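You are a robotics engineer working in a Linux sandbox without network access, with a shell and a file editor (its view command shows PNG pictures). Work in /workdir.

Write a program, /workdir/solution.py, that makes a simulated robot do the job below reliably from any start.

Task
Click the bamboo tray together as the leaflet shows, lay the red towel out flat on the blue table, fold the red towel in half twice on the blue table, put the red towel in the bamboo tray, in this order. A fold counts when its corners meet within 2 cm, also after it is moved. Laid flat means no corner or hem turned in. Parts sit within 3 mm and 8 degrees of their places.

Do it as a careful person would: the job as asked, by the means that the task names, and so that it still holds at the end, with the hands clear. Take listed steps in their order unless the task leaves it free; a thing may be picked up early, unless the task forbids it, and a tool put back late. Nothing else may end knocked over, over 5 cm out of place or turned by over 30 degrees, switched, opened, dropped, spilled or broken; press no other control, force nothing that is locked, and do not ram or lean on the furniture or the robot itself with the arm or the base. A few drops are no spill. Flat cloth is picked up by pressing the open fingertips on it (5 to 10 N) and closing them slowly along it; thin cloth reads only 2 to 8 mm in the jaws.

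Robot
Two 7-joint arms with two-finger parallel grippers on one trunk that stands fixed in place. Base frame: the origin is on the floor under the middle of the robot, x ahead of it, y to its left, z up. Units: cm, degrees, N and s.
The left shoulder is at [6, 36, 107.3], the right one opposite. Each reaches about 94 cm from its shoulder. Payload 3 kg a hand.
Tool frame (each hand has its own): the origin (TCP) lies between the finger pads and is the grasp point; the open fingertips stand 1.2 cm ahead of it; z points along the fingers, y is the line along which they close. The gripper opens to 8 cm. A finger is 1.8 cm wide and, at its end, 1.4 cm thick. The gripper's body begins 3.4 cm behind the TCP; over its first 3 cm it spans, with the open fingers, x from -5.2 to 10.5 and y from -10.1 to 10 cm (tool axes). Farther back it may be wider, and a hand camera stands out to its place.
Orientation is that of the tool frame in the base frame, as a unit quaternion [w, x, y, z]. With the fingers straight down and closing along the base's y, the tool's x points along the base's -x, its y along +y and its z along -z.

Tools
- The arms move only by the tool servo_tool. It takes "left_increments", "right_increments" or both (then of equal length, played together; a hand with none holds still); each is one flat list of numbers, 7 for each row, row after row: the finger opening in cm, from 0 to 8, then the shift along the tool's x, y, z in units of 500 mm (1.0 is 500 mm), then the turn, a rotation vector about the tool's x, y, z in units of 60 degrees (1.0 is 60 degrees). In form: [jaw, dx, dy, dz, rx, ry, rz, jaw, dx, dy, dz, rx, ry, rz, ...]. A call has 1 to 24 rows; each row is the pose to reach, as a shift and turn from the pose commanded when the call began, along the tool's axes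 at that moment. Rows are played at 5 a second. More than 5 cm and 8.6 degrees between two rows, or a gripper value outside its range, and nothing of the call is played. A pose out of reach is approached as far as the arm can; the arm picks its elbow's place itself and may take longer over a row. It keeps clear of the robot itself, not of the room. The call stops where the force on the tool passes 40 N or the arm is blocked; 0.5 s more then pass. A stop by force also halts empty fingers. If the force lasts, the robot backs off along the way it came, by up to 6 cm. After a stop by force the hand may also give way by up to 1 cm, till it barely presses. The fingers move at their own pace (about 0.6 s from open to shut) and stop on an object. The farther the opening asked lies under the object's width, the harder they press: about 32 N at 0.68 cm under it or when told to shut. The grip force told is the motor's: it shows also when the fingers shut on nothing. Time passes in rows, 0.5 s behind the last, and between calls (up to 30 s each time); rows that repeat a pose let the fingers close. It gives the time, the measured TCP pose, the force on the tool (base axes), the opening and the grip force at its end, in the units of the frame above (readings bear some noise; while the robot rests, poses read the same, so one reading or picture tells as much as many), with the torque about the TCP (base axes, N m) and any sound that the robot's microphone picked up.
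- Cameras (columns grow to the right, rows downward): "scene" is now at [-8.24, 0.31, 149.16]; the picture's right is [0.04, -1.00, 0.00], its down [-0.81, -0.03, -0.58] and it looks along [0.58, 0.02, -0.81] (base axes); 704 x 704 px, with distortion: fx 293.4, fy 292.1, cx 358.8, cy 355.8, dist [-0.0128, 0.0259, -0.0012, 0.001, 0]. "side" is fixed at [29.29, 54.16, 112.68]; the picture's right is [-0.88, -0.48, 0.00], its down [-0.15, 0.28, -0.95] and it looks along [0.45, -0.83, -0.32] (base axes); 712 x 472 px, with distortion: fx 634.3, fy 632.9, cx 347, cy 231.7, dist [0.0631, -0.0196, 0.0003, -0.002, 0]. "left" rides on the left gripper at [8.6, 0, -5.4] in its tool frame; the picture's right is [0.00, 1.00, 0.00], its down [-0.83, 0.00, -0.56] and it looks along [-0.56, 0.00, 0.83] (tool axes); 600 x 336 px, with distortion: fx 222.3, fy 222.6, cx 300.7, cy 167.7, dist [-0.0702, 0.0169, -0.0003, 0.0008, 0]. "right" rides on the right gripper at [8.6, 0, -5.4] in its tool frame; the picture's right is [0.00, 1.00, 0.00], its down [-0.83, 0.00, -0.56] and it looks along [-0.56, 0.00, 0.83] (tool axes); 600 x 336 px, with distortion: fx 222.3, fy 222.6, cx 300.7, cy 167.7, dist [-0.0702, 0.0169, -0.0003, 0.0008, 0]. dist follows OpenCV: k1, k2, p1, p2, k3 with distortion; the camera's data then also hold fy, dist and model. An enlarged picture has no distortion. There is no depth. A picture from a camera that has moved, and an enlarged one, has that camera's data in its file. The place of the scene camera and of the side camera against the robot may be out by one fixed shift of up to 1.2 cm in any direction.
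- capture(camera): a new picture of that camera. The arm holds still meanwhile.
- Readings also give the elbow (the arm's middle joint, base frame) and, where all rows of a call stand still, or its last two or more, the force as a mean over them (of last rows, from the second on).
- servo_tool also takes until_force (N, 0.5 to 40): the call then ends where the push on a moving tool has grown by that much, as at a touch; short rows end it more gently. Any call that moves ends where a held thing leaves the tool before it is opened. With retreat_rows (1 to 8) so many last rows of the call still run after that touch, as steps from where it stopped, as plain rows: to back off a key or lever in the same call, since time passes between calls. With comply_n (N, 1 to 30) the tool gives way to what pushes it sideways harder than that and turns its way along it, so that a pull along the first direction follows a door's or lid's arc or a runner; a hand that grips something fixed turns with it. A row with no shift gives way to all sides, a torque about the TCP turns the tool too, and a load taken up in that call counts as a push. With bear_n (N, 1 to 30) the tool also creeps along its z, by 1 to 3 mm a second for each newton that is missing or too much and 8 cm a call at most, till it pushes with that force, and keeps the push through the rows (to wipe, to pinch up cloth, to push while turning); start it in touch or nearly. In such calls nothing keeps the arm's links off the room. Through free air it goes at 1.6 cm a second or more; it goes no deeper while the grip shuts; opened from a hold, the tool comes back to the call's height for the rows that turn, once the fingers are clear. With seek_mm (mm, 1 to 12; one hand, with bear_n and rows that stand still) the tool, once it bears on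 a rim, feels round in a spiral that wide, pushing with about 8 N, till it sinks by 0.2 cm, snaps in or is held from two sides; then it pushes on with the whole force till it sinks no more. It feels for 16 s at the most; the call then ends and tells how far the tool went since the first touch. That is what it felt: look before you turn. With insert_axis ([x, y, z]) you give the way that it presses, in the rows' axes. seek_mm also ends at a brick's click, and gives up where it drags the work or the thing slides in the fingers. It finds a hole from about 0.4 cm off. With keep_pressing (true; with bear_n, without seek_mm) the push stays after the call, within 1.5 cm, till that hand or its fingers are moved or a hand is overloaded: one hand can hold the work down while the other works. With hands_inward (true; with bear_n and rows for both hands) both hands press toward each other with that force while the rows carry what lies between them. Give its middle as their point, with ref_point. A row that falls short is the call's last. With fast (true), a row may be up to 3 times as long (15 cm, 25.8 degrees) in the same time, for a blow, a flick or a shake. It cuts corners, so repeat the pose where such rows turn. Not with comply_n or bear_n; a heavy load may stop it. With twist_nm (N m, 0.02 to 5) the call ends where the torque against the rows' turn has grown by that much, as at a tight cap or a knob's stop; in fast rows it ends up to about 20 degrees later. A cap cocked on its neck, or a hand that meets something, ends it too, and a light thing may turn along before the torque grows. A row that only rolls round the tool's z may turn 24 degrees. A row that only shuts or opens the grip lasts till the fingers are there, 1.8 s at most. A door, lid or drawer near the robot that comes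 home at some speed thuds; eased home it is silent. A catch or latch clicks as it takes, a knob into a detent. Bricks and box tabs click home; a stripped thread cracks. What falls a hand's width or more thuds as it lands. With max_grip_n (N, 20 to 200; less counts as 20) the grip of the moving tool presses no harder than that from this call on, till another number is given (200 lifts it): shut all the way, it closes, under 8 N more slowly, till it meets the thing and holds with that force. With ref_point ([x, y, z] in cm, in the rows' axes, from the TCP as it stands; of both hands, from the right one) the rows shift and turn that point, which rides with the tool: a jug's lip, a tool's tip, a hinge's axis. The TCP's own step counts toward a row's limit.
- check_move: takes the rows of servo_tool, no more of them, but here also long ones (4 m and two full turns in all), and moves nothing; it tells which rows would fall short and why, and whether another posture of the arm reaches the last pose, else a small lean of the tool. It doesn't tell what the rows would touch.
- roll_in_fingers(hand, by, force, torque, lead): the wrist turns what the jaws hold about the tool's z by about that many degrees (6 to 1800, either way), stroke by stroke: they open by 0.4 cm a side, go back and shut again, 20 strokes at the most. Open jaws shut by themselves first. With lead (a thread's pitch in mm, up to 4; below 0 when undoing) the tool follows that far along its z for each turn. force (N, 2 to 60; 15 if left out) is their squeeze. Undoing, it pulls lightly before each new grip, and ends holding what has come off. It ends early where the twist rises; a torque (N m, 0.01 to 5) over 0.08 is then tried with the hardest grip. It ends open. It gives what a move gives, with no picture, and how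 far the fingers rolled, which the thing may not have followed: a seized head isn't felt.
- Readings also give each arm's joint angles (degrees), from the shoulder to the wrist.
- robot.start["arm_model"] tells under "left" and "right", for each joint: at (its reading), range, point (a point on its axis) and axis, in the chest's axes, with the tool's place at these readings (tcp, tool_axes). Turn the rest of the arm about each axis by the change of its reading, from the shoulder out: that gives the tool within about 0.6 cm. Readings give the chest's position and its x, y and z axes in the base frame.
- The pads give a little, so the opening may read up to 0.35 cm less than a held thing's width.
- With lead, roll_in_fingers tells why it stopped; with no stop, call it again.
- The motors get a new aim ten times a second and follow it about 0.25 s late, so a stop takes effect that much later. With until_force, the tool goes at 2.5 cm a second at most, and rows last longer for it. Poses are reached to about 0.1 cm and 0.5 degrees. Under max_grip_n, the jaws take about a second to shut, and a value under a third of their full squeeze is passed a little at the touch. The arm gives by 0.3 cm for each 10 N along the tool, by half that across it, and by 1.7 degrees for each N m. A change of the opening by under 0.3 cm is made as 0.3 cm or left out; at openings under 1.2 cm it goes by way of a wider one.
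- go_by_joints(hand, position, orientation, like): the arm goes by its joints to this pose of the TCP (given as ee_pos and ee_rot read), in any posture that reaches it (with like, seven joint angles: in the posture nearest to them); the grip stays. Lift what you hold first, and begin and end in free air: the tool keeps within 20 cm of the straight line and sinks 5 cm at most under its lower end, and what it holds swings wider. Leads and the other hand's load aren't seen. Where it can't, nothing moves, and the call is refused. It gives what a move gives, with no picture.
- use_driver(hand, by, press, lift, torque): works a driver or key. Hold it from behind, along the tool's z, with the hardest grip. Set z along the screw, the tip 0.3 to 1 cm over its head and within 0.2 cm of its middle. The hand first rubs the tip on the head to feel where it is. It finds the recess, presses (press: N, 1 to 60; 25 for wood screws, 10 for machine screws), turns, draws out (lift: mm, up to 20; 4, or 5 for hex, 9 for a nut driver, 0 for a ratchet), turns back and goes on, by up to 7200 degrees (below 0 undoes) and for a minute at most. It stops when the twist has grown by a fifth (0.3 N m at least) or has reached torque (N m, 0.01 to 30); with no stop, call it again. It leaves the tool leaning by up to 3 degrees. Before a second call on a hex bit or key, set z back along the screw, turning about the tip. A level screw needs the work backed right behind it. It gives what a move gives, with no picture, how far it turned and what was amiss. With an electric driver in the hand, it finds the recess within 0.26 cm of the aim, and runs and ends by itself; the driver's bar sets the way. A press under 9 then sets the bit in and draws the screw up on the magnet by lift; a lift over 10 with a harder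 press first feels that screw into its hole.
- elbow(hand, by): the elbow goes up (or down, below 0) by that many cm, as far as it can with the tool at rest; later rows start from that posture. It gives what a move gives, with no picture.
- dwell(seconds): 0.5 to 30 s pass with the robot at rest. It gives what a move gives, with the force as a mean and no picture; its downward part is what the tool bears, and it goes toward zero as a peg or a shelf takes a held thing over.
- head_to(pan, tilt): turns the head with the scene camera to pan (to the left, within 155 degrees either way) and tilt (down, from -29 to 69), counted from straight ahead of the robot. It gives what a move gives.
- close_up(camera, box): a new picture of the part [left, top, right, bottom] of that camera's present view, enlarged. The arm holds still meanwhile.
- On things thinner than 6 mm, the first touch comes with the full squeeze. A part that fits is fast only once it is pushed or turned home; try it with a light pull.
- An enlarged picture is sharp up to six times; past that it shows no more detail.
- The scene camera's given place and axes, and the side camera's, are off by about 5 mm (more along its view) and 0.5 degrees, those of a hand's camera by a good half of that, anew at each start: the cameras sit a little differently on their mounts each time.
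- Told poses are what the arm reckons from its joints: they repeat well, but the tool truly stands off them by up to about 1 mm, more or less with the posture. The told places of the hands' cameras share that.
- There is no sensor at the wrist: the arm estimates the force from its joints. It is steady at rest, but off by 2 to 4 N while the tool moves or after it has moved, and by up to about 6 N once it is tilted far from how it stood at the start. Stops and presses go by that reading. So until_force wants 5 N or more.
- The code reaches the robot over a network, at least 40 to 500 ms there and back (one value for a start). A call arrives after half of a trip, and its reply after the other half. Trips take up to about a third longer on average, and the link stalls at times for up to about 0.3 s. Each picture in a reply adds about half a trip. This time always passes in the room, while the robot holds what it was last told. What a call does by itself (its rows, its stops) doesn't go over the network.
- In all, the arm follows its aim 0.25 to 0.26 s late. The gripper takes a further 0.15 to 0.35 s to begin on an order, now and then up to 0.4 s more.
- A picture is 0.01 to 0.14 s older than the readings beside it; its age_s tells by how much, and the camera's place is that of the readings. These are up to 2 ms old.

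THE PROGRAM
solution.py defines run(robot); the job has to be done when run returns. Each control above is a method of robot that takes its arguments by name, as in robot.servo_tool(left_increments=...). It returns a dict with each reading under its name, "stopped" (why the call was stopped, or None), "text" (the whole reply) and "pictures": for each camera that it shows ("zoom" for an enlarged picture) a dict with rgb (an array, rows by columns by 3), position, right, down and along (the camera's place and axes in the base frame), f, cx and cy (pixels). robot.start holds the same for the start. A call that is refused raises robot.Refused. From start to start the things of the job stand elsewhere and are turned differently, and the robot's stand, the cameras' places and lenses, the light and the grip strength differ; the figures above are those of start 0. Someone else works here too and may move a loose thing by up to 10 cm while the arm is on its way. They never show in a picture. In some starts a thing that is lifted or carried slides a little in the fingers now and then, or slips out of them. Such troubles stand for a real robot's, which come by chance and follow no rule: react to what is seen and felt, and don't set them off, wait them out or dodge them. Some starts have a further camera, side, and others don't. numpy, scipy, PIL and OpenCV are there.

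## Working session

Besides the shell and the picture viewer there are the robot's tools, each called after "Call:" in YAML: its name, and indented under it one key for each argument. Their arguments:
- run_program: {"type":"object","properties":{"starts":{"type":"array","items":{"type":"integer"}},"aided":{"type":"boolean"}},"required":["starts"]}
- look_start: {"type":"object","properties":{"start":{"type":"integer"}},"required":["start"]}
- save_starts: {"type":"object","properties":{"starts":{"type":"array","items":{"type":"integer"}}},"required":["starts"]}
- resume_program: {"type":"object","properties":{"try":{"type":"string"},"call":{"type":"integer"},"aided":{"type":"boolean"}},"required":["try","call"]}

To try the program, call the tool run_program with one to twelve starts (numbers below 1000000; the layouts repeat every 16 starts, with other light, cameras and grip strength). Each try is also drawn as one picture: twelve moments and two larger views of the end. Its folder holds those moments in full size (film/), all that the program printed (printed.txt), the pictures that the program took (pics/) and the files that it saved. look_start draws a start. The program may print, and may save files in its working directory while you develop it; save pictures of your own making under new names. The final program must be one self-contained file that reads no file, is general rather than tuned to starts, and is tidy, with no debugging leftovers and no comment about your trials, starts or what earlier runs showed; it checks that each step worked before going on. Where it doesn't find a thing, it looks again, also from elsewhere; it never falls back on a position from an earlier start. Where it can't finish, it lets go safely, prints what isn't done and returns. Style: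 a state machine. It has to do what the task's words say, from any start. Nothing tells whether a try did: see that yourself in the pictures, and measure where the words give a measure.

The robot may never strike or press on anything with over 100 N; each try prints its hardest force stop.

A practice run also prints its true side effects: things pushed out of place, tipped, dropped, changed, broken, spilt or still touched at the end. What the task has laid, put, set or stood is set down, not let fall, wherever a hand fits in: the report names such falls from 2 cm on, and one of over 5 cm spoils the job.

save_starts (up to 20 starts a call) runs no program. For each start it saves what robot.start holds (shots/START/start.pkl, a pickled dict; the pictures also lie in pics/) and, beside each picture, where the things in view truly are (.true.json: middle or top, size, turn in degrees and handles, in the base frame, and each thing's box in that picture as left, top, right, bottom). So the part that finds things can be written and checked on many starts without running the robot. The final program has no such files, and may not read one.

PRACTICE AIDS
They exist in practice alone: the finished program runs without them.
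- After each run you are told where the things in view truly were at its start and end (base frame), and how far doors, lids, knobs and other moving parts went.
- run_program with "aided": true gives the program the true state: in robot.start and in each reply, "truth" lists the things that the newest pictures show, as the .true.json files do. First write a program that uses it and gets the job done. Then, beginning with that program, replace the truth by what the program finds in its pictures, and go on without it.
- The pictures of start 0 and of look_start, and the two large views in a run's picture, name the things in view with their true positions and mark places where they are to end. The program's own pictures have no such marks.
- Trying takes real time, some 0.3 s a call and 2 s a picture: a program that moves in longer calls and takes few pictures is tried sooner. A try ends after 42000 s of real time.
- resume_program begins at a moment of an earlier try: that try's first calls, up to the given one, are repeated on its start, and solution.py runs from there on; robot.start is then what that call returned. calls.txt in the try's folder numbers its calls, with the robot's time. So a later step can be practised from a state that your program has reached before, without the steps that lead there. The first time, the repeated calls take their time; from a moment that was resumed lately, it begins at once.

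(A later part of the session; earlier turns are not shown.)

```bash
cd /workdir && cat src/h_assembly.py
```

```text
# ---------------------------------------------------------------- putting the tray together

def top_grip(kind, along=0.0):
    """The tool in the frame of a standing part that it holds from above."""
    return hand_at((along, 0, SHAPES[kind].high[2] - 0.5), 0)


class Assembly(Workplace):
    """The states that click the parts into the tray. The right hand does the work, the left helps."""

    fumbled = None              # where the next part lay when the fingers last failed to take it

    @property
    def kind(self):
        """The part of the leaflet's next step."""
        return next(kind for k, (kind, _) in enumerate(SITES) if k not in self.seated)

    def open_table(self, points):
        """Which points lie on the bare table within the right hand's reach."""
        return self.bare(points, 1) & (np.linalg.norm((points - shoulder("right"))[..., :2], axis=-1) < 94)

    def parts_in(self, view, inside):
        """The loose parts that a view shows on the table, or inside the tray, as (score, kind, pose)."""
        if inside:
            kinds = [self.kind]
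            where = spot(self.tray), TOP + FLOOR, lambda points: in_tray(self.tray, points)
        else:
            kinds = sorted((kind for k, (kind, _) in enumerate(SITES) if k not in self.seated), key="block".__eq__)
            where = spot(self.table) + 30 * X, TOP, self.open_table
        found, known = [], self.seated_parts()
        for kind in kinds:
            pose, score = find_part(view, kind, *where, self.tray, known)
            if score > 0.6 and (kind == self.kind or score < 1): log("  seen", view.n, kind, score, *(() if pose is None else (spot(pose), is_lying(pose), versus(view, kind, pose))))  #DEV
            if score > 0.7:
                red = sample(view.colour("towel"), view.project(carry(pose, SHAPES[kind].core))).mean()
                if red > 0.03: log("  red", red)  #DEV
                found.append((score * (red < 0.12), kind, pose))
                known = known + [(SHAPES[kind], pose)]
        return found

    def part_near(self, view, point):
        """The next part's pose and score in a view of the right hand: on the table, in the tray or at its site."""
        kind, tray = self.kind, self.tray
        known = [self.own_hand(), *self.seated_parts(), *((SHAPES[other], at) for other, at in self.loose[1:])]
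        found = [find_part(view, kind, point, floor, lambda p: region(p) & (np.linalg.norm(p - point, axis=-1) < 20), tray, known)
                 for floor, region in ((TOP, self.open_table), (TOP + FLOOR, lambda p: in_tray(tray, p, -2)))]
        colour = part_colour(view, kind, point, tray)
        found += [search(view, SHAPES[kind], [tray @ site], cells((-0.4, 0.5), (-0.4, 0.5), 0.2), colour, 0.2, 1, known)
                  for k, (other, site) in enumerate(SITES) if other == kind and k not in self.seated
                  if sample(colour, view.project(carry(tray @ site, SHAPES[kind].core))).mean() > 0.4]
        log("  near", view.n, *((round(s, 2), spot(p), is_lying(p), versus(view, kind, p)) for p, s in found if s > 0.4))  #DEV
        return max(found, key=lambda item: item[1])

    def find_again(self):
        """Look from above for the part that was last under the right hand."""
        point = spot(self.arms.pose("right")) * [1, 1, 0] + TOP * Z
        self.arms.park(jaw=8.0)
        self.follow_tray()
        self.arms.travel({"right": looking_at(point, 33, 180, 22)})
        pose, score = self.part_near(self.eyes.hand("right"), point)
        if score < 0.6:
            return self.find_parts
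        self.loose[0] = self.kind, pose
        return self.pick

    def looks_for_parts(self):
        """Ever wider looks for the parts; each gives what it shows and the score that ends the search."""
        (x, y, _), front, middle = spot(self.tray), self.front, self.table[1, 3]
        yield self.parts_in(self.eyes.scene((front, front + 48), (middle - 36, middle + 26)), False), SURE
        yield self.parts_in(self.eyes.scene((x - 20, x + 20), (y - 20, y + 20)), True), SURE
        for aside in (-36, 36):
            yield self.parts_in(self.eyes.scene((front, front + 60), (middle + aside - 32, middle + aside + 32)), False), 1.1
        for heading in (270, 200) if self.kind != "rail" else ():
            self.arms.travel({"right": looking_at((front + 26, middle - 6, TOP), 38, heading, 0)})
            yield self.parts_in(self.eyes.hand("right"), False), 1.15

    def find_parts(self):
        """Find the next part; if it shows nowhere, the towel may lie on it."""
        self.arms.park(jaw=8.0)
        self.follow_tray()
        seen, best = [], 0
        for found, enough in self.looks_for_parts():
            seen = sorted(seen + found, key=lambda item: (item[1] != self.kind, -item[0]))
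            best = max([score for score, kind, _ in seen if kind == self.kind], default=0)
            if best > enough:
                break
        self.loose = []
        for _, kind, pose in seen:
            if all(np.linalg.norm(middle_of(kind, pose) - middle_of(*other)) > 2.5 for other in self.loose):
                self.loose.append((kind, pose))
        return self.draw_tray_near if best > (SURE if self.kind == "rail" else 0.8) else self.draw_towel_aside

    def draw_tray_near(self):
        """Slide the tray toward the robot if its far side is out of easy reach."""
        def effort(tray):
            return max(min(strain("right", tray @ site @ flip @ top_grip(kind)) for flip in (np.eye(4), HALF_TURN))
                       for k, (kind, site) in enumerate(SITES) if k not in self.seated)

        log("  effort", effort(self.tray))  #DEV
        if effort(self.tray) > 0.05 and not in_tray(self.tray, spot(self.loose[0][1])):
            options = [(3 * effort(tray) + 0.02 * np.linalg.norm(way), tray)
                       for way in cells((-20, 0), (-6, 7), 2.0) for tray in [shift(*way) @ self.tray]
                       if on_table(self.table, carry(tray, TRAY_BODY.corners), 1).all()]
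            for cost, tray in sorted(options, key=lambda item: item[0]):
                if cost < 3 * effort(self.tray) and self.way_is_clear(tray):
                    log("  slide", spot(self.tray), spot(tray), effort(tray))  #DEV
                    self.slide_tray(tray)
                    break
        return self.pick

    def plan_grasp(self, pose, lift=0.0):
        """The best way to take the next part: the tool's pose, the opening, the part's pose in the tool, the room."""
        kind, lying, others = self.kind, is_lying(pose), self.obstacles()
        shape, middle, heading = SHAPES[kind], middle_of(kind, pose), bearing(pose[:3, 0])
        openings = [{"rail": 3.6, "board": 7.2, "block": 6.2}[kind]] if lying else [3.6, 2.4]
        height = middle[2] - shape.high[1] + TIP + 0.15 + lift if lying else pose[2, 3] + shape.high[2] - 0.5
        tilts = (0, 8, -8) if kind == "rail" else (0,) if lying else (0, 8, -8, 16, -16, 24, -24, 32, -32)
        hands, options = {opening: hand_shape(opening) for opening in openings}, []
        for flip, along, lean, tilt, opening in itertools.product(
                (0, 180), (0, 1.2, -1.2, 2.4, -2.4), (0, 10, -10, 20, -20), tilts, openings):
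            if lying and (along < 0 or lean < 0):
                continue
            corner = 0.9 * abs(np.sin(np.radians(lean))) + lying * (opening / 2 + 1.4) * abs(np.sin(np.radians(tilt)))
            square = hand_at((*middle[:2], height + corner), heading + flip) @ shift(along, 0, 0)
            tool = square @ turn(X, tilt) @ turn(Y, -lean)
            cost = strain("right", tool) + abs(along) / shape.high[0] + abs(lean) / 50 + abs(tilt) / (30 - 20 * lying)
            cost += abs(winding("right", tool)) / 2000 + (openings[0] - opening) / 2
            options.append((cost, tool, opening, inverse(square @ turn(Y, -lean)) @ pose))
        least, best = np.inf, None
        for cost, tool, opening, held in sorted(options, key=lambda item: item[0]):
            if cost >= least:
                break
            room = min(gap(hands[opening], tool, others), carry(tool, hands[opening].prisms[0].corners)[:, 2].min() - TOP)
            cost += 2 * max(0, 1.2 - room) + 5 * max(0, 0.3 - room)
            if cost < least:
                least, best = cost, (tool, opening, held, room)
        log("  grasp", least, "room", best[3], best[1], spot(best[0]), slant(best[0]), winding("right", best[0]))  #DEV
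        return best

    def pick(self):
        """Look at the next part from close by, take it and lift it."""
        arms, (kind, pose) = self.arms, self.loose[0]
        tool, opening, _, _ = self.plan_grasp(pose)
        aside = tool[:3, 1] * np.sign(tool[:3, 1] @ (shoulder("right") - spot(tool))) * [1, 1, 0]
        arms.travel({"right": shift(*(4.5 * aside + 9 * Z)) @ tool}, jaw=max(opening, 3.6))
        view = self.eyes.hand("right")
        hidden = [self.own_hand()] + [(SHAPES[other], at) for other, at in self.loose[1:]]
        pose, score = search(view, SHAPES[kind], [slid(pose, (0, 0, yaw)) for yaw in range(-12, 13, 3)],
                             cells((-2, 2.1), (-2, 2.1), 0.25), part_colour(view, kind, spot(pose), self.tray), 0.25, 2, hidden)
        log("  close", view.n, score, difference(self.loose[0][1], pose)[[0, 1, 5]], versus(view, kind, pose))  #DEV
        if score < SURE:
            other, merit = self.part_near(view, spot(pose))
            if merit > max(0.75, score + 0.2):
                self.loose[0] = kind, other
                return self.pick
            if score < 0.55:
                return self.find_parts
        self.loose[0] = kind, pose
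        around = view.project(middle_of(kind, pose) + cells((-5, 5), (-5, 5), 0.5, -0.6))
        tool, opening, held, room = self.plan_grasp(pose, 0.35 * (sample(view.colour("towel"), around).mean() > 0.03))
        if room < 0.15 or self.fumbled is not None and np.linalg.norm(middle_of(kind, pose) - self.fumbled) < 2:
            return self.shove
        self.fumbled = middle_of(kind, pose)
        above = tool @ shift(0, 0, -5)
        arms.travel({"right": above}, height=above[2, 3] + 4, step=4.5, jaw=opening)
        if not arms.move("right", tool, step=1.5, until_force=10):
            raise Trouble(f"the fingers do not get down round the {kind}")
        arms.grip(["right"], 0)
        across = {"rail": 1.0}.get(kind, SHAPES[kind].high[2]) if is_lying(pose) else 1.3
        log("  gripped", arms.width("right"), arms.reading["right_finger_force"], arms.force("right"))  #DEV
        if abs(arms.width("right") - across) > 0.35:
            arms.grip(["right"], opening)
            raise Trouble(f"the {kind} is not squarely in the fingers")
        self.held, self.fumbled = held, None
        arms.move("right", raised(tool, 2.5), raised(shift(*(aside * 1.5)) @ tool, 9), step=3)
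        self.check_hold()
        return self.stand_up if is_lying(pose) else self.align

    def shove(self):
        """Press on a part that is hard to take, and slide it to where the fingers have room round it."""
        arms, (kind, pose), others = self.arms, self.loose[0], self.obstacles()
        top = np.r_[middle_of(kind, pose)[:2], carry(pose, SHAPES[kind].points)[:, 2].max()]
        open_hand, shut_hand = hand_shape(6), hand_shape(0)
        start = max((tips_at(top, bearing(pose[:3, 0]) + quarter) for quarter in range(0, 360, 90)),
                    key=lambda tool: min(1, gap(shut_hand, tool, others)) - strain("right", tool))

        def merit(way):
            grasps = [tips_at(top + way - 1.1 * Z, bearing(pose[:3, 0]) + flip) for flip in (0, 180)]
            return (max(min(1.5, gap(open_hand, tool, others)) - strain("right", tool) for tool in grasps)
                    + sum(min(1.5, gap(SHAPES[kind], shift(*(way * share)) @ pose, others)) for share in (0.3, 0.65, 1))
                    - 9 * (not on_table(self.table, top + way, 5)) - np.linalg.norm(way) / 30)

        way = max((far * toward(angle) for far in (4, 7) for angle in range(0, 360, 20)), key=merit)
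        self.fumbled = None
        arms.travel({"right": raised(start, 5)}, height=top[2] + 9, step=4.5, jaw=0)
        if not arms.move("right", raised(start, -0.5), step=0.5, until_force=6):
            touch = arms.pose("right")
            arms.play({"right": [(0, shift(*(way * share)) @ touch) for share in np.r_[0, 0, np.linspace(0, 1, 12)]]}, bear_n=6)
        log("  shoved", top, way, tips(arms.pose("right")), arms.force("right"))  #DEV
        arms.rise(["right"], 8)
        return self.find_again

    def check_hold(self):
        if self.arms.width("right") < 0.6:
            raise Trouble(f"the {self.kind} has slipped out of the fingers")

    def stand_up(self):
        """Turn a lying part upright: the left hand takes its end and rolls it, the right takes it anew."""
        arms, kind = self.arms, self.kind
        shape = SHAPES[kind]
        way = np.sign(self.held[0, 0])                       # the part's x along the tool's x, or against it
        level = hand_at((self.front + 15, -6, TOP + 17), -75)
        flat = motion(np.r_[0, 0, 0, 0, np.degrees(np.arcsin(way * self.held[2, 0])), 0])
        arms.travel({"right": level @ flat}, step=4.5)
        part = arms.pose("right") @ self.held @ (np.eye(4) if way > 0 else HALF_TURN)
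        reach = shape.high[0] - 1.1
        hold = shift(-reach, 0, 2.7 if kind == "rail" else shape.middle[2]) @ turn(Y, 90) @ HALF_TURN
        roll = -90 * np.sign(part[:3, 2] @ np.cross(level[:3, 0], Z))
        lying = part @ shift(*shape.middle) @ turn(X, -4 * np.sign(part[2, 1]) * (kind == "rail")) @ shift(*-shape.middle)
        left = lying @ hold
        ready = turn(left[:3, 2], roll) @ left
        ready = placed(ready, spot(left) - 12 * left[:3, 2])
        arms.travel({"left": hand_at(spot(ready) + [0, 12, 8], 180)}, jaw=4.5)
        if not (arms.move("left", ready, step=9) and arms.move("left", left @ shift(0, 0, -5), step=9)
                and arms.move("left", left, step=2.5, rest=1)):
            raise Trouble("the left hand does not reach the part")
        arms.grip(["left"], 0)
        log("  left holds", arms.width("left"), arms.force("left"), arms.force("right"))  #DEV
        if abs(arms.width("left") - 1.3) > 0.35:
            raise Trouble(f"the left hand has missed the {kind}")
        arms.grip(["right"], 8.0)
        self.held = None
        upright = placed(ready, spot(left))
        right = upright @ inverse(hold) @ top_grip(kind, max(0, 4.5 - reach))
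        arms.move("right", raised(right, 4))
        arms.move("left", upright, step=9, rest=1)
        arms.move("right", right, jaw=4.0, step=1.5, rest=1)
        arms.grip(["right"], 0)
        log("  right holds", arms.width("right"), arms.force("left"), arms.force("right"))  #DEV
        if abs(arms.width("right") - 1.3) > 0.35:
            raise Trouble(f"the right hand has missed the {kind}")
        self.held = inverse(arms.pose("right")) @ arms.pose("left") @ inverse(hold)
        arms.grip(["left"], 4.5)
        arms.move("left", upright @ shift(0, 0, -10), hand_at(spot(ready) + [0, 12, 8], 180), step=9)
        return self.align

    def held_in(self, view):
        """The held part's pose in the tool as the hand's camera shows it; it may have slid in the fingers."""
        tool, hidden, fits = self.arms.pose("right"), [self.own_hand()], []
        for along, pitch in itertools.product((0, 0.3, -0.3, 0.9, -0.9), (0, 8, -8)):
            def held(n):
                return motion([along + n[0], n[1], n[2], 0, pitch + n[3], 0]) @ self.held

            numbers, (share,) = fit(lambda n: [(view, view.camera, SHAPES[self.kind], tool @ held(n), hidden)],
                                    np.array([0.5, 0.1, 0.4, 3] if pitch else [0.5, 0.1, 0.1, 0.25]), (14, 6, 3, 2))
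            fits.append((share - 0.02 * abs(along) - 0.12 * bool(pitch), held(numbers)))
        share, held = max(fits, key=lambda item: item[0])
        log("  held", view.n, share, difference(np.eye(4), held @ inverse(self.held))[[0, 1, 2, 4]], "before", versus(view, self.kind, tool @ self.held), "after", versus(view, self.kind, tool @ held))  #DEV
        pickle.dump((view.n, self.kind, self.held, self.tray), open("held.pkl", "ab"))  #DEV
        if share < 0.4:
            raise Trouble(f"the {self.kind} sits askew in the fingers")
        return held

    def align(self):
        """Carry the held part to its place, and see from high and from low how the tray and the part stand."""
        arms, kind = self.arms, self.kind

        def cost(item):
            tool = self.tray @ item[1] @ inverse(self.held)
            crowded = max(0, 1 - gap(hand_shape(2), tool, self.surroundings(self.loose[1:])))
            unwinding = abs(winding("right", tool) - winding("right", arms.pose("right")))
            return strain("right", tool) + 3 * crowded + unwinding / 900

        def look(aside, height):
            inward = unit((spot(self.tray) - spot(self.tray @ site)) * [1, 1, 0])
            goal = placed(self.tray @ site, spot(self.tray @ site) * [1, 1, 0] + aside * inward + (TOP + RIM + height) * Z)
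            arms.travel({"right": goal @ inverse(self.held)}, height=TOP + 13, step=4.5)
            self.check_hold()
            return self.eyes.hand("right")

        def hidden():
            return [self.own_hand(), (SHAPES[kind], arms.pose("right") @ self.held), *self.seated_parts()]

        self.site = min(((k, site @ flip) for k, (other, site) in enumerate(SITES) for flip in (np.eye(4), HALF_TURN)
                         if other == kind and k not in self.seated), key=cost)
        site = self.site[1]
        self.tray = self.tray_in(look(10, 12), hidden())
        view = look(4, 3.5)
        self.held = self.held_in(view)
        numbers, (share,) = fit(lambda n: [(view, view.camera, TRAY_WITH_PINS, slid(self.tray, n), hidden())],
                                np.array([0.2, 0.2, 0.5]), (6, 4, 2.5, 2))
        self.tray = slid(self.tray, numbers)
        log("  low", share, numbers, versus(view, "tray", self.tray))  #DEV
        return self.insert if share > 0.4 else self.align

    def enter_slot(self, site):
        """Dip one corner into the slot, bring it up against its side and its end, and swing the rest in after it."""
        arms, length, grip = self.arms, SHAPES[self.kind].high[0], inverse(self.held)
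        end = np.sign(grip[0, 3] + 0.5 * grip[0, 0])
        side = np.sign(site[:3, 1] @ (shoulder("right") - spot(site)))

        def dipped(depth, back, aside, roll, rise=0.8):
            """The tool's pose with the leading corner that deep and that far from its place."""
            corner = np.array([end * length, side * 0.6, 0])
            return (site @ shift(*(corner + [-end * back, -side * aside, RIM - FLOOR - depth]))
                    @ turn(Y, end * np.degrees(rise / length)) @ turn(X, -side * roll) @ shift(*-corner) @ grip)

        arms.move("right", dipped(-1.5, 0.7, 0.3, 10), dipped(-0.4, 0.7, 0.3, 10), step=2, rest=2)
        arms.move("right", dipped(0.27, 0.7, 0.3, 10), dipped(0.3, 0.7, 0.3, 10), dipped(0.42, 0.7, -0.2, 10),
                  *(dipped(0.7 - roll / 40, 0.7, -0.15, roll) for roll in (8, 6, 4, 2, 0)),
                  dipped(0.7, -0.2, -0.05, 0), step=0.17)
        log("  slid", difference(dipped(0.7, -0.2, -0.05, 0), arms.pose("right")), arms.force("right"))  #DEV
        arms.move("right", *(dipped(0.7, max(-0.5, 0.6 * rise - 0.68), -0.05, 0, rise) for rise in np.linspace(0.7, 0, 8)),
                  dipped(1.6, -0.45, -0.05, 0, 0), step=0.2, until_force=12)
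        log("  swung", difference(dipped(1.6, -0.1, -0.05, 0, 0), arms.pose("right")), arms.force("right"))  #DEV
        arms.play({"right": [(0, arms.pose("right"))] * 5}, bear_n=12)

    def enter_pins(self, site):
        """Lower the rail's feet onto the pins, feeling round if they land on top, and press till it clicks."""
        arms, home, clicks = self.arms, site @ inverse(self.held), self.arms.clicks
        arms.move("right", raised(home, 2.5), raised(home, 1.5), step=2, rest=2)
        arms.move("right", raised(home, 0.55), step=0.2, until_force=5)
        log("  eased", difference(home, arms.pose("right")), arms.force("right"))  #DEV
        if arms.pose("right")[2, 3] > home[2, 3] + 0.68:
            arms.play({"right": [(0, arms.pose("right"))] * 3}, bear_n=10, seek_mm=3, insert_axis=(-home[2, :3]).tolist())
            log("  sought", difference(home, arms.pose("right")), arms.force("right"), extra(arms.reading))  #DEV
        for force in (12, 22, 30):
            if arms.clicks == clicks and arms.pose("right")[2, 3] < home[2, 3] + 0.75:
                arms.play({"right": [(0, arms.pose("right"))] * 6}, bear_n=force)
                log("  pressed", force, difference(home, arms.pose("right")), arms.force("right"))  #DEV
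        if arms.clicks == clicks and arms.pose("right")[2, 3] < home[2, 3] + 0.4:
            arms.move("right", raised(arms.pose("right"), -1.6), step=0.08)
            log("  forced", difference(home, arms.pose("right")), arms.force("right"))  #DEV
        if arms.clicks == clicks:
            raise Trouble("the rail has not clicked home")

    def insert(self):
        """Put the held part in, check that it is home and let go of it."""
        arms, kind = self.arms, self.kind
        index, site = self.site[0], self.tray @ self.site[1]
        if kind == "rail":
            self.enter_pins(site)
        else:
            self.enter_slot(site)
            log("  home", difference(site @ inverse(self.held), arms.pose("right")), arms.force("right"))  #DEV
            if abs(difference(site, arms.pose("right") @ self.held)[2]) > 0.35:
                raise Trouble(f"the {kind} has not gone down into its slot")
        arms.grip(["right"], 4.0)
        self.held = None
        self.seated.append(index)
        self.loose = []
        arms.rise(["right"], 8)
        view = self.eyes.hand("right")  #DEV
        pickle.dump((view.n, kind, site, self.tray), open("seat.pkl", "ab"))  #DEV
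        log("  seated", view.n, versus(view, kind, site), versus(view, "tray", self.tray))  #DEV
        return self.carry_on

    def put_part_down(self):
        """Set a part that a hand still holds down in the tray, or under the left hand on the table."""
        arms = self.arms
        holding = [hand for hand in HANDS if arms.jaw[hand] == 0 and arms.width(hand) > 0.6]
        if "right" in holding and self.held is not None:
            if arms.pose("left")[2, 2] > -0.5:
                arms.grip(["left"], 5.0)
                arms.move("left", arms.pose("left") @ shift(0, 0, -12))
            arms.move("right", raised(arms.pose("right"), 4), step=1)
            if arms.width("right") > 0.6 and arms.reading["stopped"] is None:
                heading = wrap(bearing(self.tray[:3, 0]), 200, 180)
                arms.travel({"right": hand_at(spot(self.tray) + 9 * Z, heading)}, height=TOP + 14, step=4.5)
            holding = ["right"]
        for hand in holding[::-1]:
            arms.move(hand, placed(arms.pose(hand), [*spot(arms.pose(hand))[:2], TOP + 1.5]), step=0.5, until_force=6)
            arms.grip([hand], min(8.0, arms.width(hand) + 2.5))
            arms.move(hand, arms.pose(hand) @ shift(0, 0, -6), step=2)
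        self.held = None
```

```bash
cd /workdir && cat src/a_geo.py src/b_shapes.py src/c_view.py
```

```text
"""Click the bamboo tray together, lay the towel flat, fold it twice and put it in the tray.

Lengths are in cm, angles in degrees; a pose is a 4 x 4 matrix in the base frame.
"""
import collections
import itertools
import re

import cv2
import numpy as np
from scipy.optimize import least_squares
from scipy.spatial.transform import Rotation

X, Y, Z = np.eye(3)
HANDS = ("left", "right")
SIDE = {"left": 1, "right": -1}
TOP = 74.0                      # height of the table top
TABLE_SIZE = (72.4, 130.4)       # its blue face
RIM = 2.5                       # height of the tray's rim
FLOOR = 0.6                     # height of its floor and of its slots' floors
TIP = 1.2                       # the fingertips stand this far ahead of the TCP


class Trouble(Exception):
    """A step did not work out."""


# ---------------------------------------------------------------- geometry

def unit(v):
    return np.asarray(v, float) / np.linalg.norm(v)


def shift(x=0.0, y=0.0, z=0.0):
    pose = np.eye(4)
    pose[:3, 3] = x, y, z
    return pose


def turn(axis, degrees):
    pose = np.eye(4)
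    pose[:3, :3] = Rotation.from_rotvec(unit(axis) * degrees, degrees=True).as_matrix()
    return pose


def motion(six):
    """The pose for a shift and a rotation vector."""
    pose = shift(*six[:3])
    pose[:3, :3] = Rotation.from_rotvec(np.radians(six[3:])).as_matrix()
    return pose


def difference(a, b):
    """Shift and rotation vector that lead from pose a to pose b, in the axes of a."""
    step = inverse(a) @ b
    return np.r_[step[:3, 3], Rotation.from_matrix(step[:3, :3]).as_rotvec(degrees=True)]


def apart(a, b):
    """Distance and angle between two poses."""
    return np.linalg.norm(difference(a, b).reshape(2, 3), axis=1)


def inverse(pose):
    return np.linalg.inv(pose)


def carry(pose, points):
    return np.asarray(points, float) @ pose[:3, :3].T + pose[:3, 3]


def spot(pose):
    return pose[:3, 3].copy()


def placed(pose, point):
    """The same orientation at another point."""
    return shift(*(np.asarray(point) - spot(pose))) @ pose


def bearing(v):
    return np.degrees(np.arctan2(v[1], v[0]))


def toward(degrees):
    return turn(Z, degrees)[:3, 0]


def wrap(degrees, middle=0.0, period=360.0):
    return (degrees - middle + period / 2) % period + middle - period / 2


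def grid(*axes):
    return np.stack(np.meshgrid(*axes, indexing="ij"), -1).reshape(-1, len(axes))


# ---------------------------------------------------------------- shapes

class Prism:
    """A convex ring of points, drawn out along a vector."""

    def __init__(self, ring, along):
        self.ring, self.along = np.array(ring, float), np.array(along, float)
        self.corners = np.r_[self.ring, self.ring + self.along]
        self.middle = self.corners.mean(0)
        sides = np.cross(np.roll(self.ring, -1, 0) - self.ring, self.along)
        sides *= np.sign(np.sum(sides * (self.ring - self.middle), 1))[:, None]
        self.normals = np.array([unit(n) for n in (*sides, -self.along, self.along)])
        self.offsets = np.sum(self.normals * [*self.ring, self.ring[0], self.ring[0] + self.along], 1)

    def edges(self):
        """Both ends of each edge and the normals of its two faces."""
        for k, a in enumerate(self.ring):
            b = self.ring[(k + 1) % len(self.ring)]
            yield a, b, self.normals[k], self.normals[-2]
            yield a + self.along, b + self.along, self.normals[k], self.normals[-1]
            yield b, b + self.along, self.normals[k], self.normals[(k + 1) % len(self.ring)]

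    def distance(self, points):
        return (points @ self.normals.T - self.offsets).max(-1)

    def hides(self, points, eye):
        depth = points @ self.normals.T - self.offsets + 0.01
        rate = (eye - points) @ self.normals.T
        with np.errstate(divide="ignore", invalid="ignore"):
            cross = -depth / rate
        enter = np.where(rate < 0, cross, 0).max(1)
        leave = np.where(rate >= 0, cross, 1).min(1)
        return enter < leave


def box(x, y, z):
    return Prism([(x[0], y[0], z[0]), (x[1], y[0], z[0]), (x[1], y[1], z[0]), (x[0], y[1], z[0])],
                 (0, 0, z[1] - z[0]))


def post(x, y, radius, z, sides=18):
    return Prism([(x, y, z[0]) + radius * toward(a) for a in range(0, 360, 360 // sides)], (0, 0, z[1] - z[0]))


class Shape:
    """A solid of prisms with points along its edges.

    marks are further outlines on its top; letters are points on its print and on the blank face below it.
    """

    def __init__(self, prisms, marks=(), letters=None, pitch=0.35):
        self.prisms, self.letters = prisms, letters
        edges = [edge for prism in prisms for edge in prism.edges()]
        edges += [(a, b, Z, Z) for mark in marks for a, b in zip(mark.ring, np.roll(mark.ring, -1, 0))]
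        samples = []
        for a, b, one, other in edges:
            count = max(1, round(np.linalg.norm(b - a) / pitch))
            samples += [(a + (b - a) * (k + 0.5) / count, unit(b - a), one, other) for k in range(count)]
        self.points, self.tangents, self.one, self.other = np.array(samples).transpose(1, 0, 2)
        bend = np.sum(self.one * self.other, 1)
        self.sharp = (bend < 0.5) | (bend > 0.9999)
        self.low, self.high = self.points.min(0), self.points.max(0)
        self.middle = (prisms[0].corners.min(0) + prisms[0].corners.max(0)) / 2
        self.core = np.concatenate([(self.points[mine][::3] + prism.middle) / 2 for prism in prisms
                                    for mine in [prism.distance(self.points) < 0.01]])

    def distance(self, points):
        return np.min([prism.distance(points) for prism in self.prisms], 0)

    def seen_from(self, eye):
        """Indices of the edge points that show, and their weights: outline counts more than creases."""
        one = np.sum((eye - self.points) * self.one, 1) > 0
        other = np.sum((eye - self.points) * self.other, 1) > 0
        weight = (one != other) + 0.4 * (one & other & self.sharp)
        shown = np.flatnonzero(weight)
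        for prism in self.prisms if len(self.prisms) > 1 else ():
            shown = shown[~prism.hides(self.points[shown], eye)]
        return shown, weight[shown]


def rounded_board(length, thickness, height, radius):
    arc = [(length / 2 - radius, height - radius) + radius * toward(a)[:2] for a in np.linspace(0, 90, 6)]
    half = [(length / 2, 0), *arc]
    ring = half + [(-x, z) for x, z in reversed(half)]
    return Prism([(x, -thickness / 2, z) for x, z in ring], (0, thickness, 0))


# Each thing has x along its length, z up as it is to stand, and its origin under its middle.
TABLE = Shape([box((0, TABLE_SIZE[0]), (-TABLE_SIZE[1] / 2, TABLE_SIZE[1] / 2), (-0.01, 0))], pitch=2)
TRAY_BODY = box((-16.4, 16.4), (-12.4, 12.4), (0, RIM))
TRAY_HOLLOWS = [box((-14.4, 14.4), (-11, 11), (RIM, 3)), box((14.75, 16.05), (-7.05, 7.05), (RIM, 3)),
                box((-16.05, -14.75), (-4.05, 4.05), (RIM, 3))]
TRAY = Shape([TRAY_BODY], TRAY_HOLLOWS, pitch=0.6)
TRAY_WITH_PINS = Shape([TRAY_BODY] + [post(x, y, 0.3, (RIM, RIM + 1), 8) for x in (6, -6) for y in (11.7, -11.7)],
                       TRAY_HOLLOWS)
TRAY_WALLS = Shape([box((x - 1, x + 1), (-12.4, 12.4), (0, RIM)) for x in (15.4, -15.4)]
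                   + [box((-16.4, 16.4), (y - 0.7, y + 0.7), (0, RIM)) for y in (11.7, -11.7)]
                   + TRAY_WITH_PINS.prisms[1:], pitch=0.6)
BEHIND_LEAFLET = Shape([Prism([(0, -21, 0), (15.1, -21, 26.4), (20, -21, 26.4), (20, -21, 0)], 42 * Y)], pitch=1.0)
LEAFLET = Shape([Prism([(0, -21, 0.2), (15.1, -21, 26.4), (15.4, -21, 26.2), (0.3, -21, 0)], 42 * Y)], pitch=1.5)
SHAPES = {
    "board": Shape([rounded_board(14, 1.2, 5.2, 1.5)]),
    "block": Shape([box((-4, 4), (-0.6, 0.6), (0, 4.2))],
                   letters=[grid(np.linspace(-3, 3, 13), [0.6], z) for z in ((2.75, 3.35), (0.8, 1.6))]),
    "rail": Shape([box((-7.35, 7.35), (-0.7, 0.7), (2.5, 3.5)), post(-6, 0, 0.8, (0, 2.55)), post(6, 0, 0.8, (0, 2.55))]),
}


# ---------------------------------------------------------------- pictures

def ramp(value, zero, one):
    return np.clip((value - zero) / (one - zero), 0, 1)


def blur(image, sigma):
    return cv2.GaussianBlur(image, (0, 0), sigma)


def disc(radius):
    return cv2.getStructuringElement(cv2.MORPH_ELLIPSE, (2 * int(radius) + 1,) * 2)


def sample(image, uv):
    """The image at the nearest pixels; zero outside it."""
    u, v = np.rint(uv[..., 0]).astype(int), np.rint(uv[..., 1]).astype(int)
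    inside = (u >= 0) & (u < image.shape[1]) & (v >= 0) & (v < image.shape[0])
    return image[v * inside, u * inside] * inside


class View:
    """An undistorted picture with its camera's pose and its colours, relative to the table's."""

    def __init__(self, picture, error, tint=None):
        self.rgb = np.asarray(picture["rgb"], np.float32)
        self.f, self.centre = picture["f"], np.array([picture["cx"], picture["cy"]])
        self.told = shift(*picture["position"])
        self.told[:3, :3] = Rotation.from_matrix(
            np.transpose([picture["right"], picture["down"], picture["along"]])).as_matrix()
        self.camera = self.told @ motion(error)
        self.grains, self.strokes = {}, None
        logs = np.log(blur(self.rgb, 1.0) + 2)
        self.light = logs.mean(2)
        chroma = logs[..., :2] - logs[..., 1:]
        self.tint = self.table_tint(chroma) if tint is None else tint
        self.red, self.yellow = (chroma - self.tint).astype(np.float32).transpose(2, 0, 1)

    def table_tint(self, chroma):
        """The table is the bluest of the large surfaces in front of the robot."""
        uv = self.project(grid(np.arange(45, 95, 0.7), np.arange(-60, 50, 0.7), [TOP]))
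        found = np.stack([sample(blur(chroma[..., k], 2), uv) for k in (0, 1)], 1)
        found = found[found.any(1)]
        order = np.argsort(found.sum(1))
        return np.median(found[order[len(order) // 10:len(order) // 3]], 0)

    def project(self, points, camera=None):
        local = carry(inverse(self.camera if camera is None else camera), points)
        return local[..., :2] / np.maximum(local[..., 2:], 0.1) * self.f + self.centre

    def lift(self, uv, height):
        """Where the rays of these pixels meet the level plane at that height."""
        uv = np.asarray(uv, float)
        rays = np.concatenate([(uv - self.centre) / self.f, np.ones_like(uv[..., :1])], -1) @ self.camera[:3, :3].T
        return spot(self.camera) + rays * (height - self.camera[2, 3]) / np.minimum(rays[..., 2:], -0.02)

    def scale(self, point):
        """Pixels for each cm at a point."""
        return self.f / np.linalg.norm(point - spot(self.camera))

    def colour(self, name, scale=8.0):
        """How well each pixel suits a material, from 0 to 1."""
        red, yellow = self.red, self.yellow
        if name == "table":
            return ramp(red + yellow, 0.34, 0.22)
        if name == "paper":
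            return ramp(red + yellow, 0.15, 0.3)
        if name == "towel":
            return ramp(red - yellow, 0.35, 0.55)
        if name == "tray":
            return ramp(yellow, 0.2, 0.33) * ramp(red - yellow, 0.15, 0.0)
        if name == "board":
            return ramp(yellow, 0.1, 0.22) * ramp(red - yellow, -0.14, -0.04) * ramp(red - yellow, 0.5, 0.3)
        around = np.ones((int(5.5 * scale),) * 2, np.uint8)
        dark = cv2.morphologyEx(self.light, cv2.MORPH_BLACKHAT, around)
        if name == "rail":
            return ramp(dark, 0.35, 0.7) * ramp(red + yellow, 0.75, 0.5)
        return ramp(dark, 0.1, 0.35) * ramp(red + yellow, 0.22, 0.08)

    def grain(self, sigma):
        """Sharp edges (not soft shadows) as complex numbers of twice their angle, about 1 in size."""
        if not self.grains:
            logs = np.log(self.rgb + 8)
            logs += 1.5 * (logs - logs.mean(2, keepdims=True))
            fine, soft = ((cv2.Sobel(image, -1, 1, 0) + 1j * cv2.Sobel(image, -1, 0, 1)) / 8
                          for image in (blur(logs, 1.0), blur(logs, 3.0)))
            size = np.sqrt((np.abs(fine) ** 2).mean(2))
            sharp = ramp(size - np.sqrt((np.abs(soft) ** 2).mean(2)) - np.median(size), 0, 0.015 + np.median(size))
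            self.grains[0] = sharp * (fine ** 2).mean(2) / (size ** 2 + 1e-9)
        sigma = round(2 * sigma) / 2
        if sigma not in self.grains:
            field = self.grains[0]
            self.grains[sigma] = (blur(field.real, sigma) + 1j * blur(field.imag, sigma)) * np.hypot(1, sigma / 2)
        return self.grains[sigma]

    def lettering(self):
        """Thin strokes that are much lighter than their surroundings and not red."""
        if self.strokes is None:
            lighter = cv2.morphologyEx(self.light, cv2.MORPH_TOPHAT, disc(4))
            thin = ramp(lighter, 0.15, 0.35) * ramp(blur(self.red + self.yellow, 3), 0.45, 0.3)
            self.strokes = ramp(blur(thin, 2), 0.05, 0.35)
        return self.strokes

    def outline(self, shape, pose, camera=None, hidden_by=()):
        """The visible edge points of a shape (in its own frame), their pixels, outward normals and weights."""
        camera = self.camera if camera is None else camera
        shown, weight = shape.seen_from(carry(inverse(pose), spot(camera)))
        points = shape.points[shown]
        world = carry(pose, points)
        uv = self.project(world, camera)
        ahead, out = (self.project(carry(pose, points + 0.01 * way[shown]), camera) - uv
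                      for way in (shape.tangents, shape.one + shape.other))
        normals = ahead[:, ::-1] * [1, -1] / (np.linalg.norm(ahead, axis=1, keepdims=True) + 1e-9)
        normals[np.sum(normals * out, 1) < 0] *= -1
        keep = np.all((uv > 3) & (uv < np.array(self.rgb.shape[1::-1]) - 4), 1)
        for other, other_pose in hidden_by:
            for prism in other.prisms:
                keep &= ~prism.hides(carry(inverse(other_pose), world), carry(inverse(other_pose), spot(camera)))
        return points[keep], uv[keep], normals[keep], weight[keep]

    def edges_near(self, uv, normals, reach):
        """Offset along each normal to the likeliest edge within reach, and that edge's clearness (0 to 1)."""
        steps = np.arange(-np.ceil(reach) - 1.5, np.ceil(reach) + 1.6, 0.5)
        line = uv[:, None] + normals[:, None] * steps[:, None]
        profile = 0
        for side in (-1.5, 0, 1.5):
            at = (line + side * normals[:, None, ::-1] * [1, -1]).astype(np.float32)
            profile = profile + cv2.remap(self.rgb, at, None, cv2.INTER_LINEAR, borderMode=cv2.BORDER_REPLICATE) / 3
        rise = profile[:, 3:] + profile[:, 2:-1] - profile[:, 1:-2] - profile[:, :-3]
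        grey = rise.mean(2, keepdims=True)
        size = np.sqrt(grey[..., 0] ** 2 + 4 * ((rise - grey) ** 2).mean(2)) / (profile.mean((1, 2))[:, None] + 10)
        offsets = steps[2:-1] - 0.25
        before, here, after = size[:, :-2], size[:, 1:-1], size[:, 2:]
        merit = (here >= before) * (here > after) * here * np.exp(-0.7 * (offsets[1:-1] / reach) ** 2)
        best = np.arange(len(uv)), merit.argmax(1)
        fine = 0.25 * (after - before)[best] / np.maximum((2 * here - before - after)[best], 1e-9)
        return offsets[1:-1][best[1]] + np.clip(fine, -0.25, 0.25), ramp(here[best], 0.05, 0.25) * (merit[best] > 0)


def fit(model, spread, reaches=(6, 4, 2.5, 2)):
    """Adjust numbers, each with its prior spread, till outlines lie on the pictures' edges.

    model(numbers) lists (view, camera, shape, pose, hidden_by). Gives the numbers and, for each
    item, the share of its outline that lies on an edge.
    """
    numbers = np.zeros(len(spread))
    for reach in (*reaches, None):
        marks = []
        for view, camera, shape, pose, hidden_by in model(numbers):
            points, uv, normals, weight = view.outline(shape, pose, camera, hidden_by)
            offset, clear = view.edges_near(uv, normals, reach or 2) if len(uv) else (weight, weight)
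            marks.append((points, uv + normals * offset[:, None], normals, weight, offset, clear))
        if reach is None:
            return numbers, [np.sum(weight * clear * np.exp(-(offset / 1.5) ** 2)) / (weight.sum() + 3)
                             for *_, weight, offset, clear in marks]

        def misfit(trial):
            parts = [trial / spread]
            for (view, camera, _, pose, _), (points, goal, normals, weight, _, clear) in zip(model(trial), marks):
                miss = np.sum((view.project(carry(pose, points), camera) - goal) * normals, 1) / (0.3 * reach)
                parts.append(np.sign(miss) * np.sqrt(weight * clear * np.log1p(miss ** 2)))
            return np.concatenate(parts)

        numbers = least_squares(misfit, numbers, x_scale=spread, max_nfev=8).x


def slid(pose, numbers):
    """A pose shifted on the table and turned about the vertical through it."""
    return placed(turn(Z, numbers[2]) @ pose, spot(pose) + [numbers[0], numbers[1], 0])


def settle(view, shape, pose, reach=0.5, hidden_by=()):
    """Fit a thing that rests on the table to one view."""
    wide = max(3.0, reach * view.scale(spot(pose)))
    numbers, _ = fit(lambda n: [(view, view.camera, shape, slid(pose, n), hidden_by)],
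                              np.array([1.0, 1.0, 8.0]), (wide, (wide + 2) / 2, 2.5, 2))
    return slid(pose, numbers)


def likeness(view, shape, pose, shifts, grain, colour, band, hidden_by=()):
    """For each shift of the pose: edges along the outline, the colour within it, and none just outside."""
    points, _, normals, weight = view.outline(shape, pose, hidden_by=hidden_by)
    uv = view.project(carry(pose, points) + shifts[:, None])
    expected = weight * (normals[:, 0] - 1j * normals[:, 1]) ** 2 / (weight.sum() + 3)
    outer = weight == 1
    step = sample(colour, (uv - band * normals)[:, outer]) - sample(colour, (uv + band * normals)[:, outer])
    within = sample(colour, view.project(carry(pose, shape.core) + shifts[:, None]))
    score = (sample(grain, uv) @ expected).real + 0.4 * step.sum(1) / (outer.sum() + 3) + 0.4 * within.mean(1)
    if shape.letters is not None:
        eye = unit(carry(inverse(pose), spot(view.camera)))
        text, blank = (sample(view.lettering(), view.project(carry(pose, strip * [1, np.sign(eye[1]), 1])
                                                             + shifts[:, None])).mean(1) for strip in shape.letters)
        score += 0.6 * ramp(abs(eye[1]), 0.1, 0.35) * (text - blank - 0.4)
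    return score


def search(view, shape, poses, shifts, colour, step, count=4, hidden_by=(), free=1):
    """Try each pose at each shift (step apart) and fit the best few; gives the best pose and its score."""
    band = max(1.5, step * view.scale(spot(poses[0]) + shifts.mean(0)))
    grain, tried, fitted = view.grain(band / 2) * free, [], []
    for pose in poses:
        middle = shift(*shifts.mean(0)) @ pose
        score = likeness(view, shape, middle, shifts - shifts.mean(0), grain, colour, band, hidden_by)
        tried.append((score.max(), shift(*shifts[score.argmax()]) @ pose))
    starts = []
    for _, pose in sorted(tried, key=lambda item: -item[0]):
        if len(starts) < count and all(np.any(apart(pose, other) > [2 * step, 12]) for other in starts):
            starts.append(pose)
            pose = settle(view, shape, pose, step, hidden_by)
            score = likeness(view, shape, pose, np.zeros((1, 3)), view.grain(1) * free, colour, 3, hidden_by)
            fitted.append((pose, score[0]))
    return max(fitted, key=lambda item: item[1])
```

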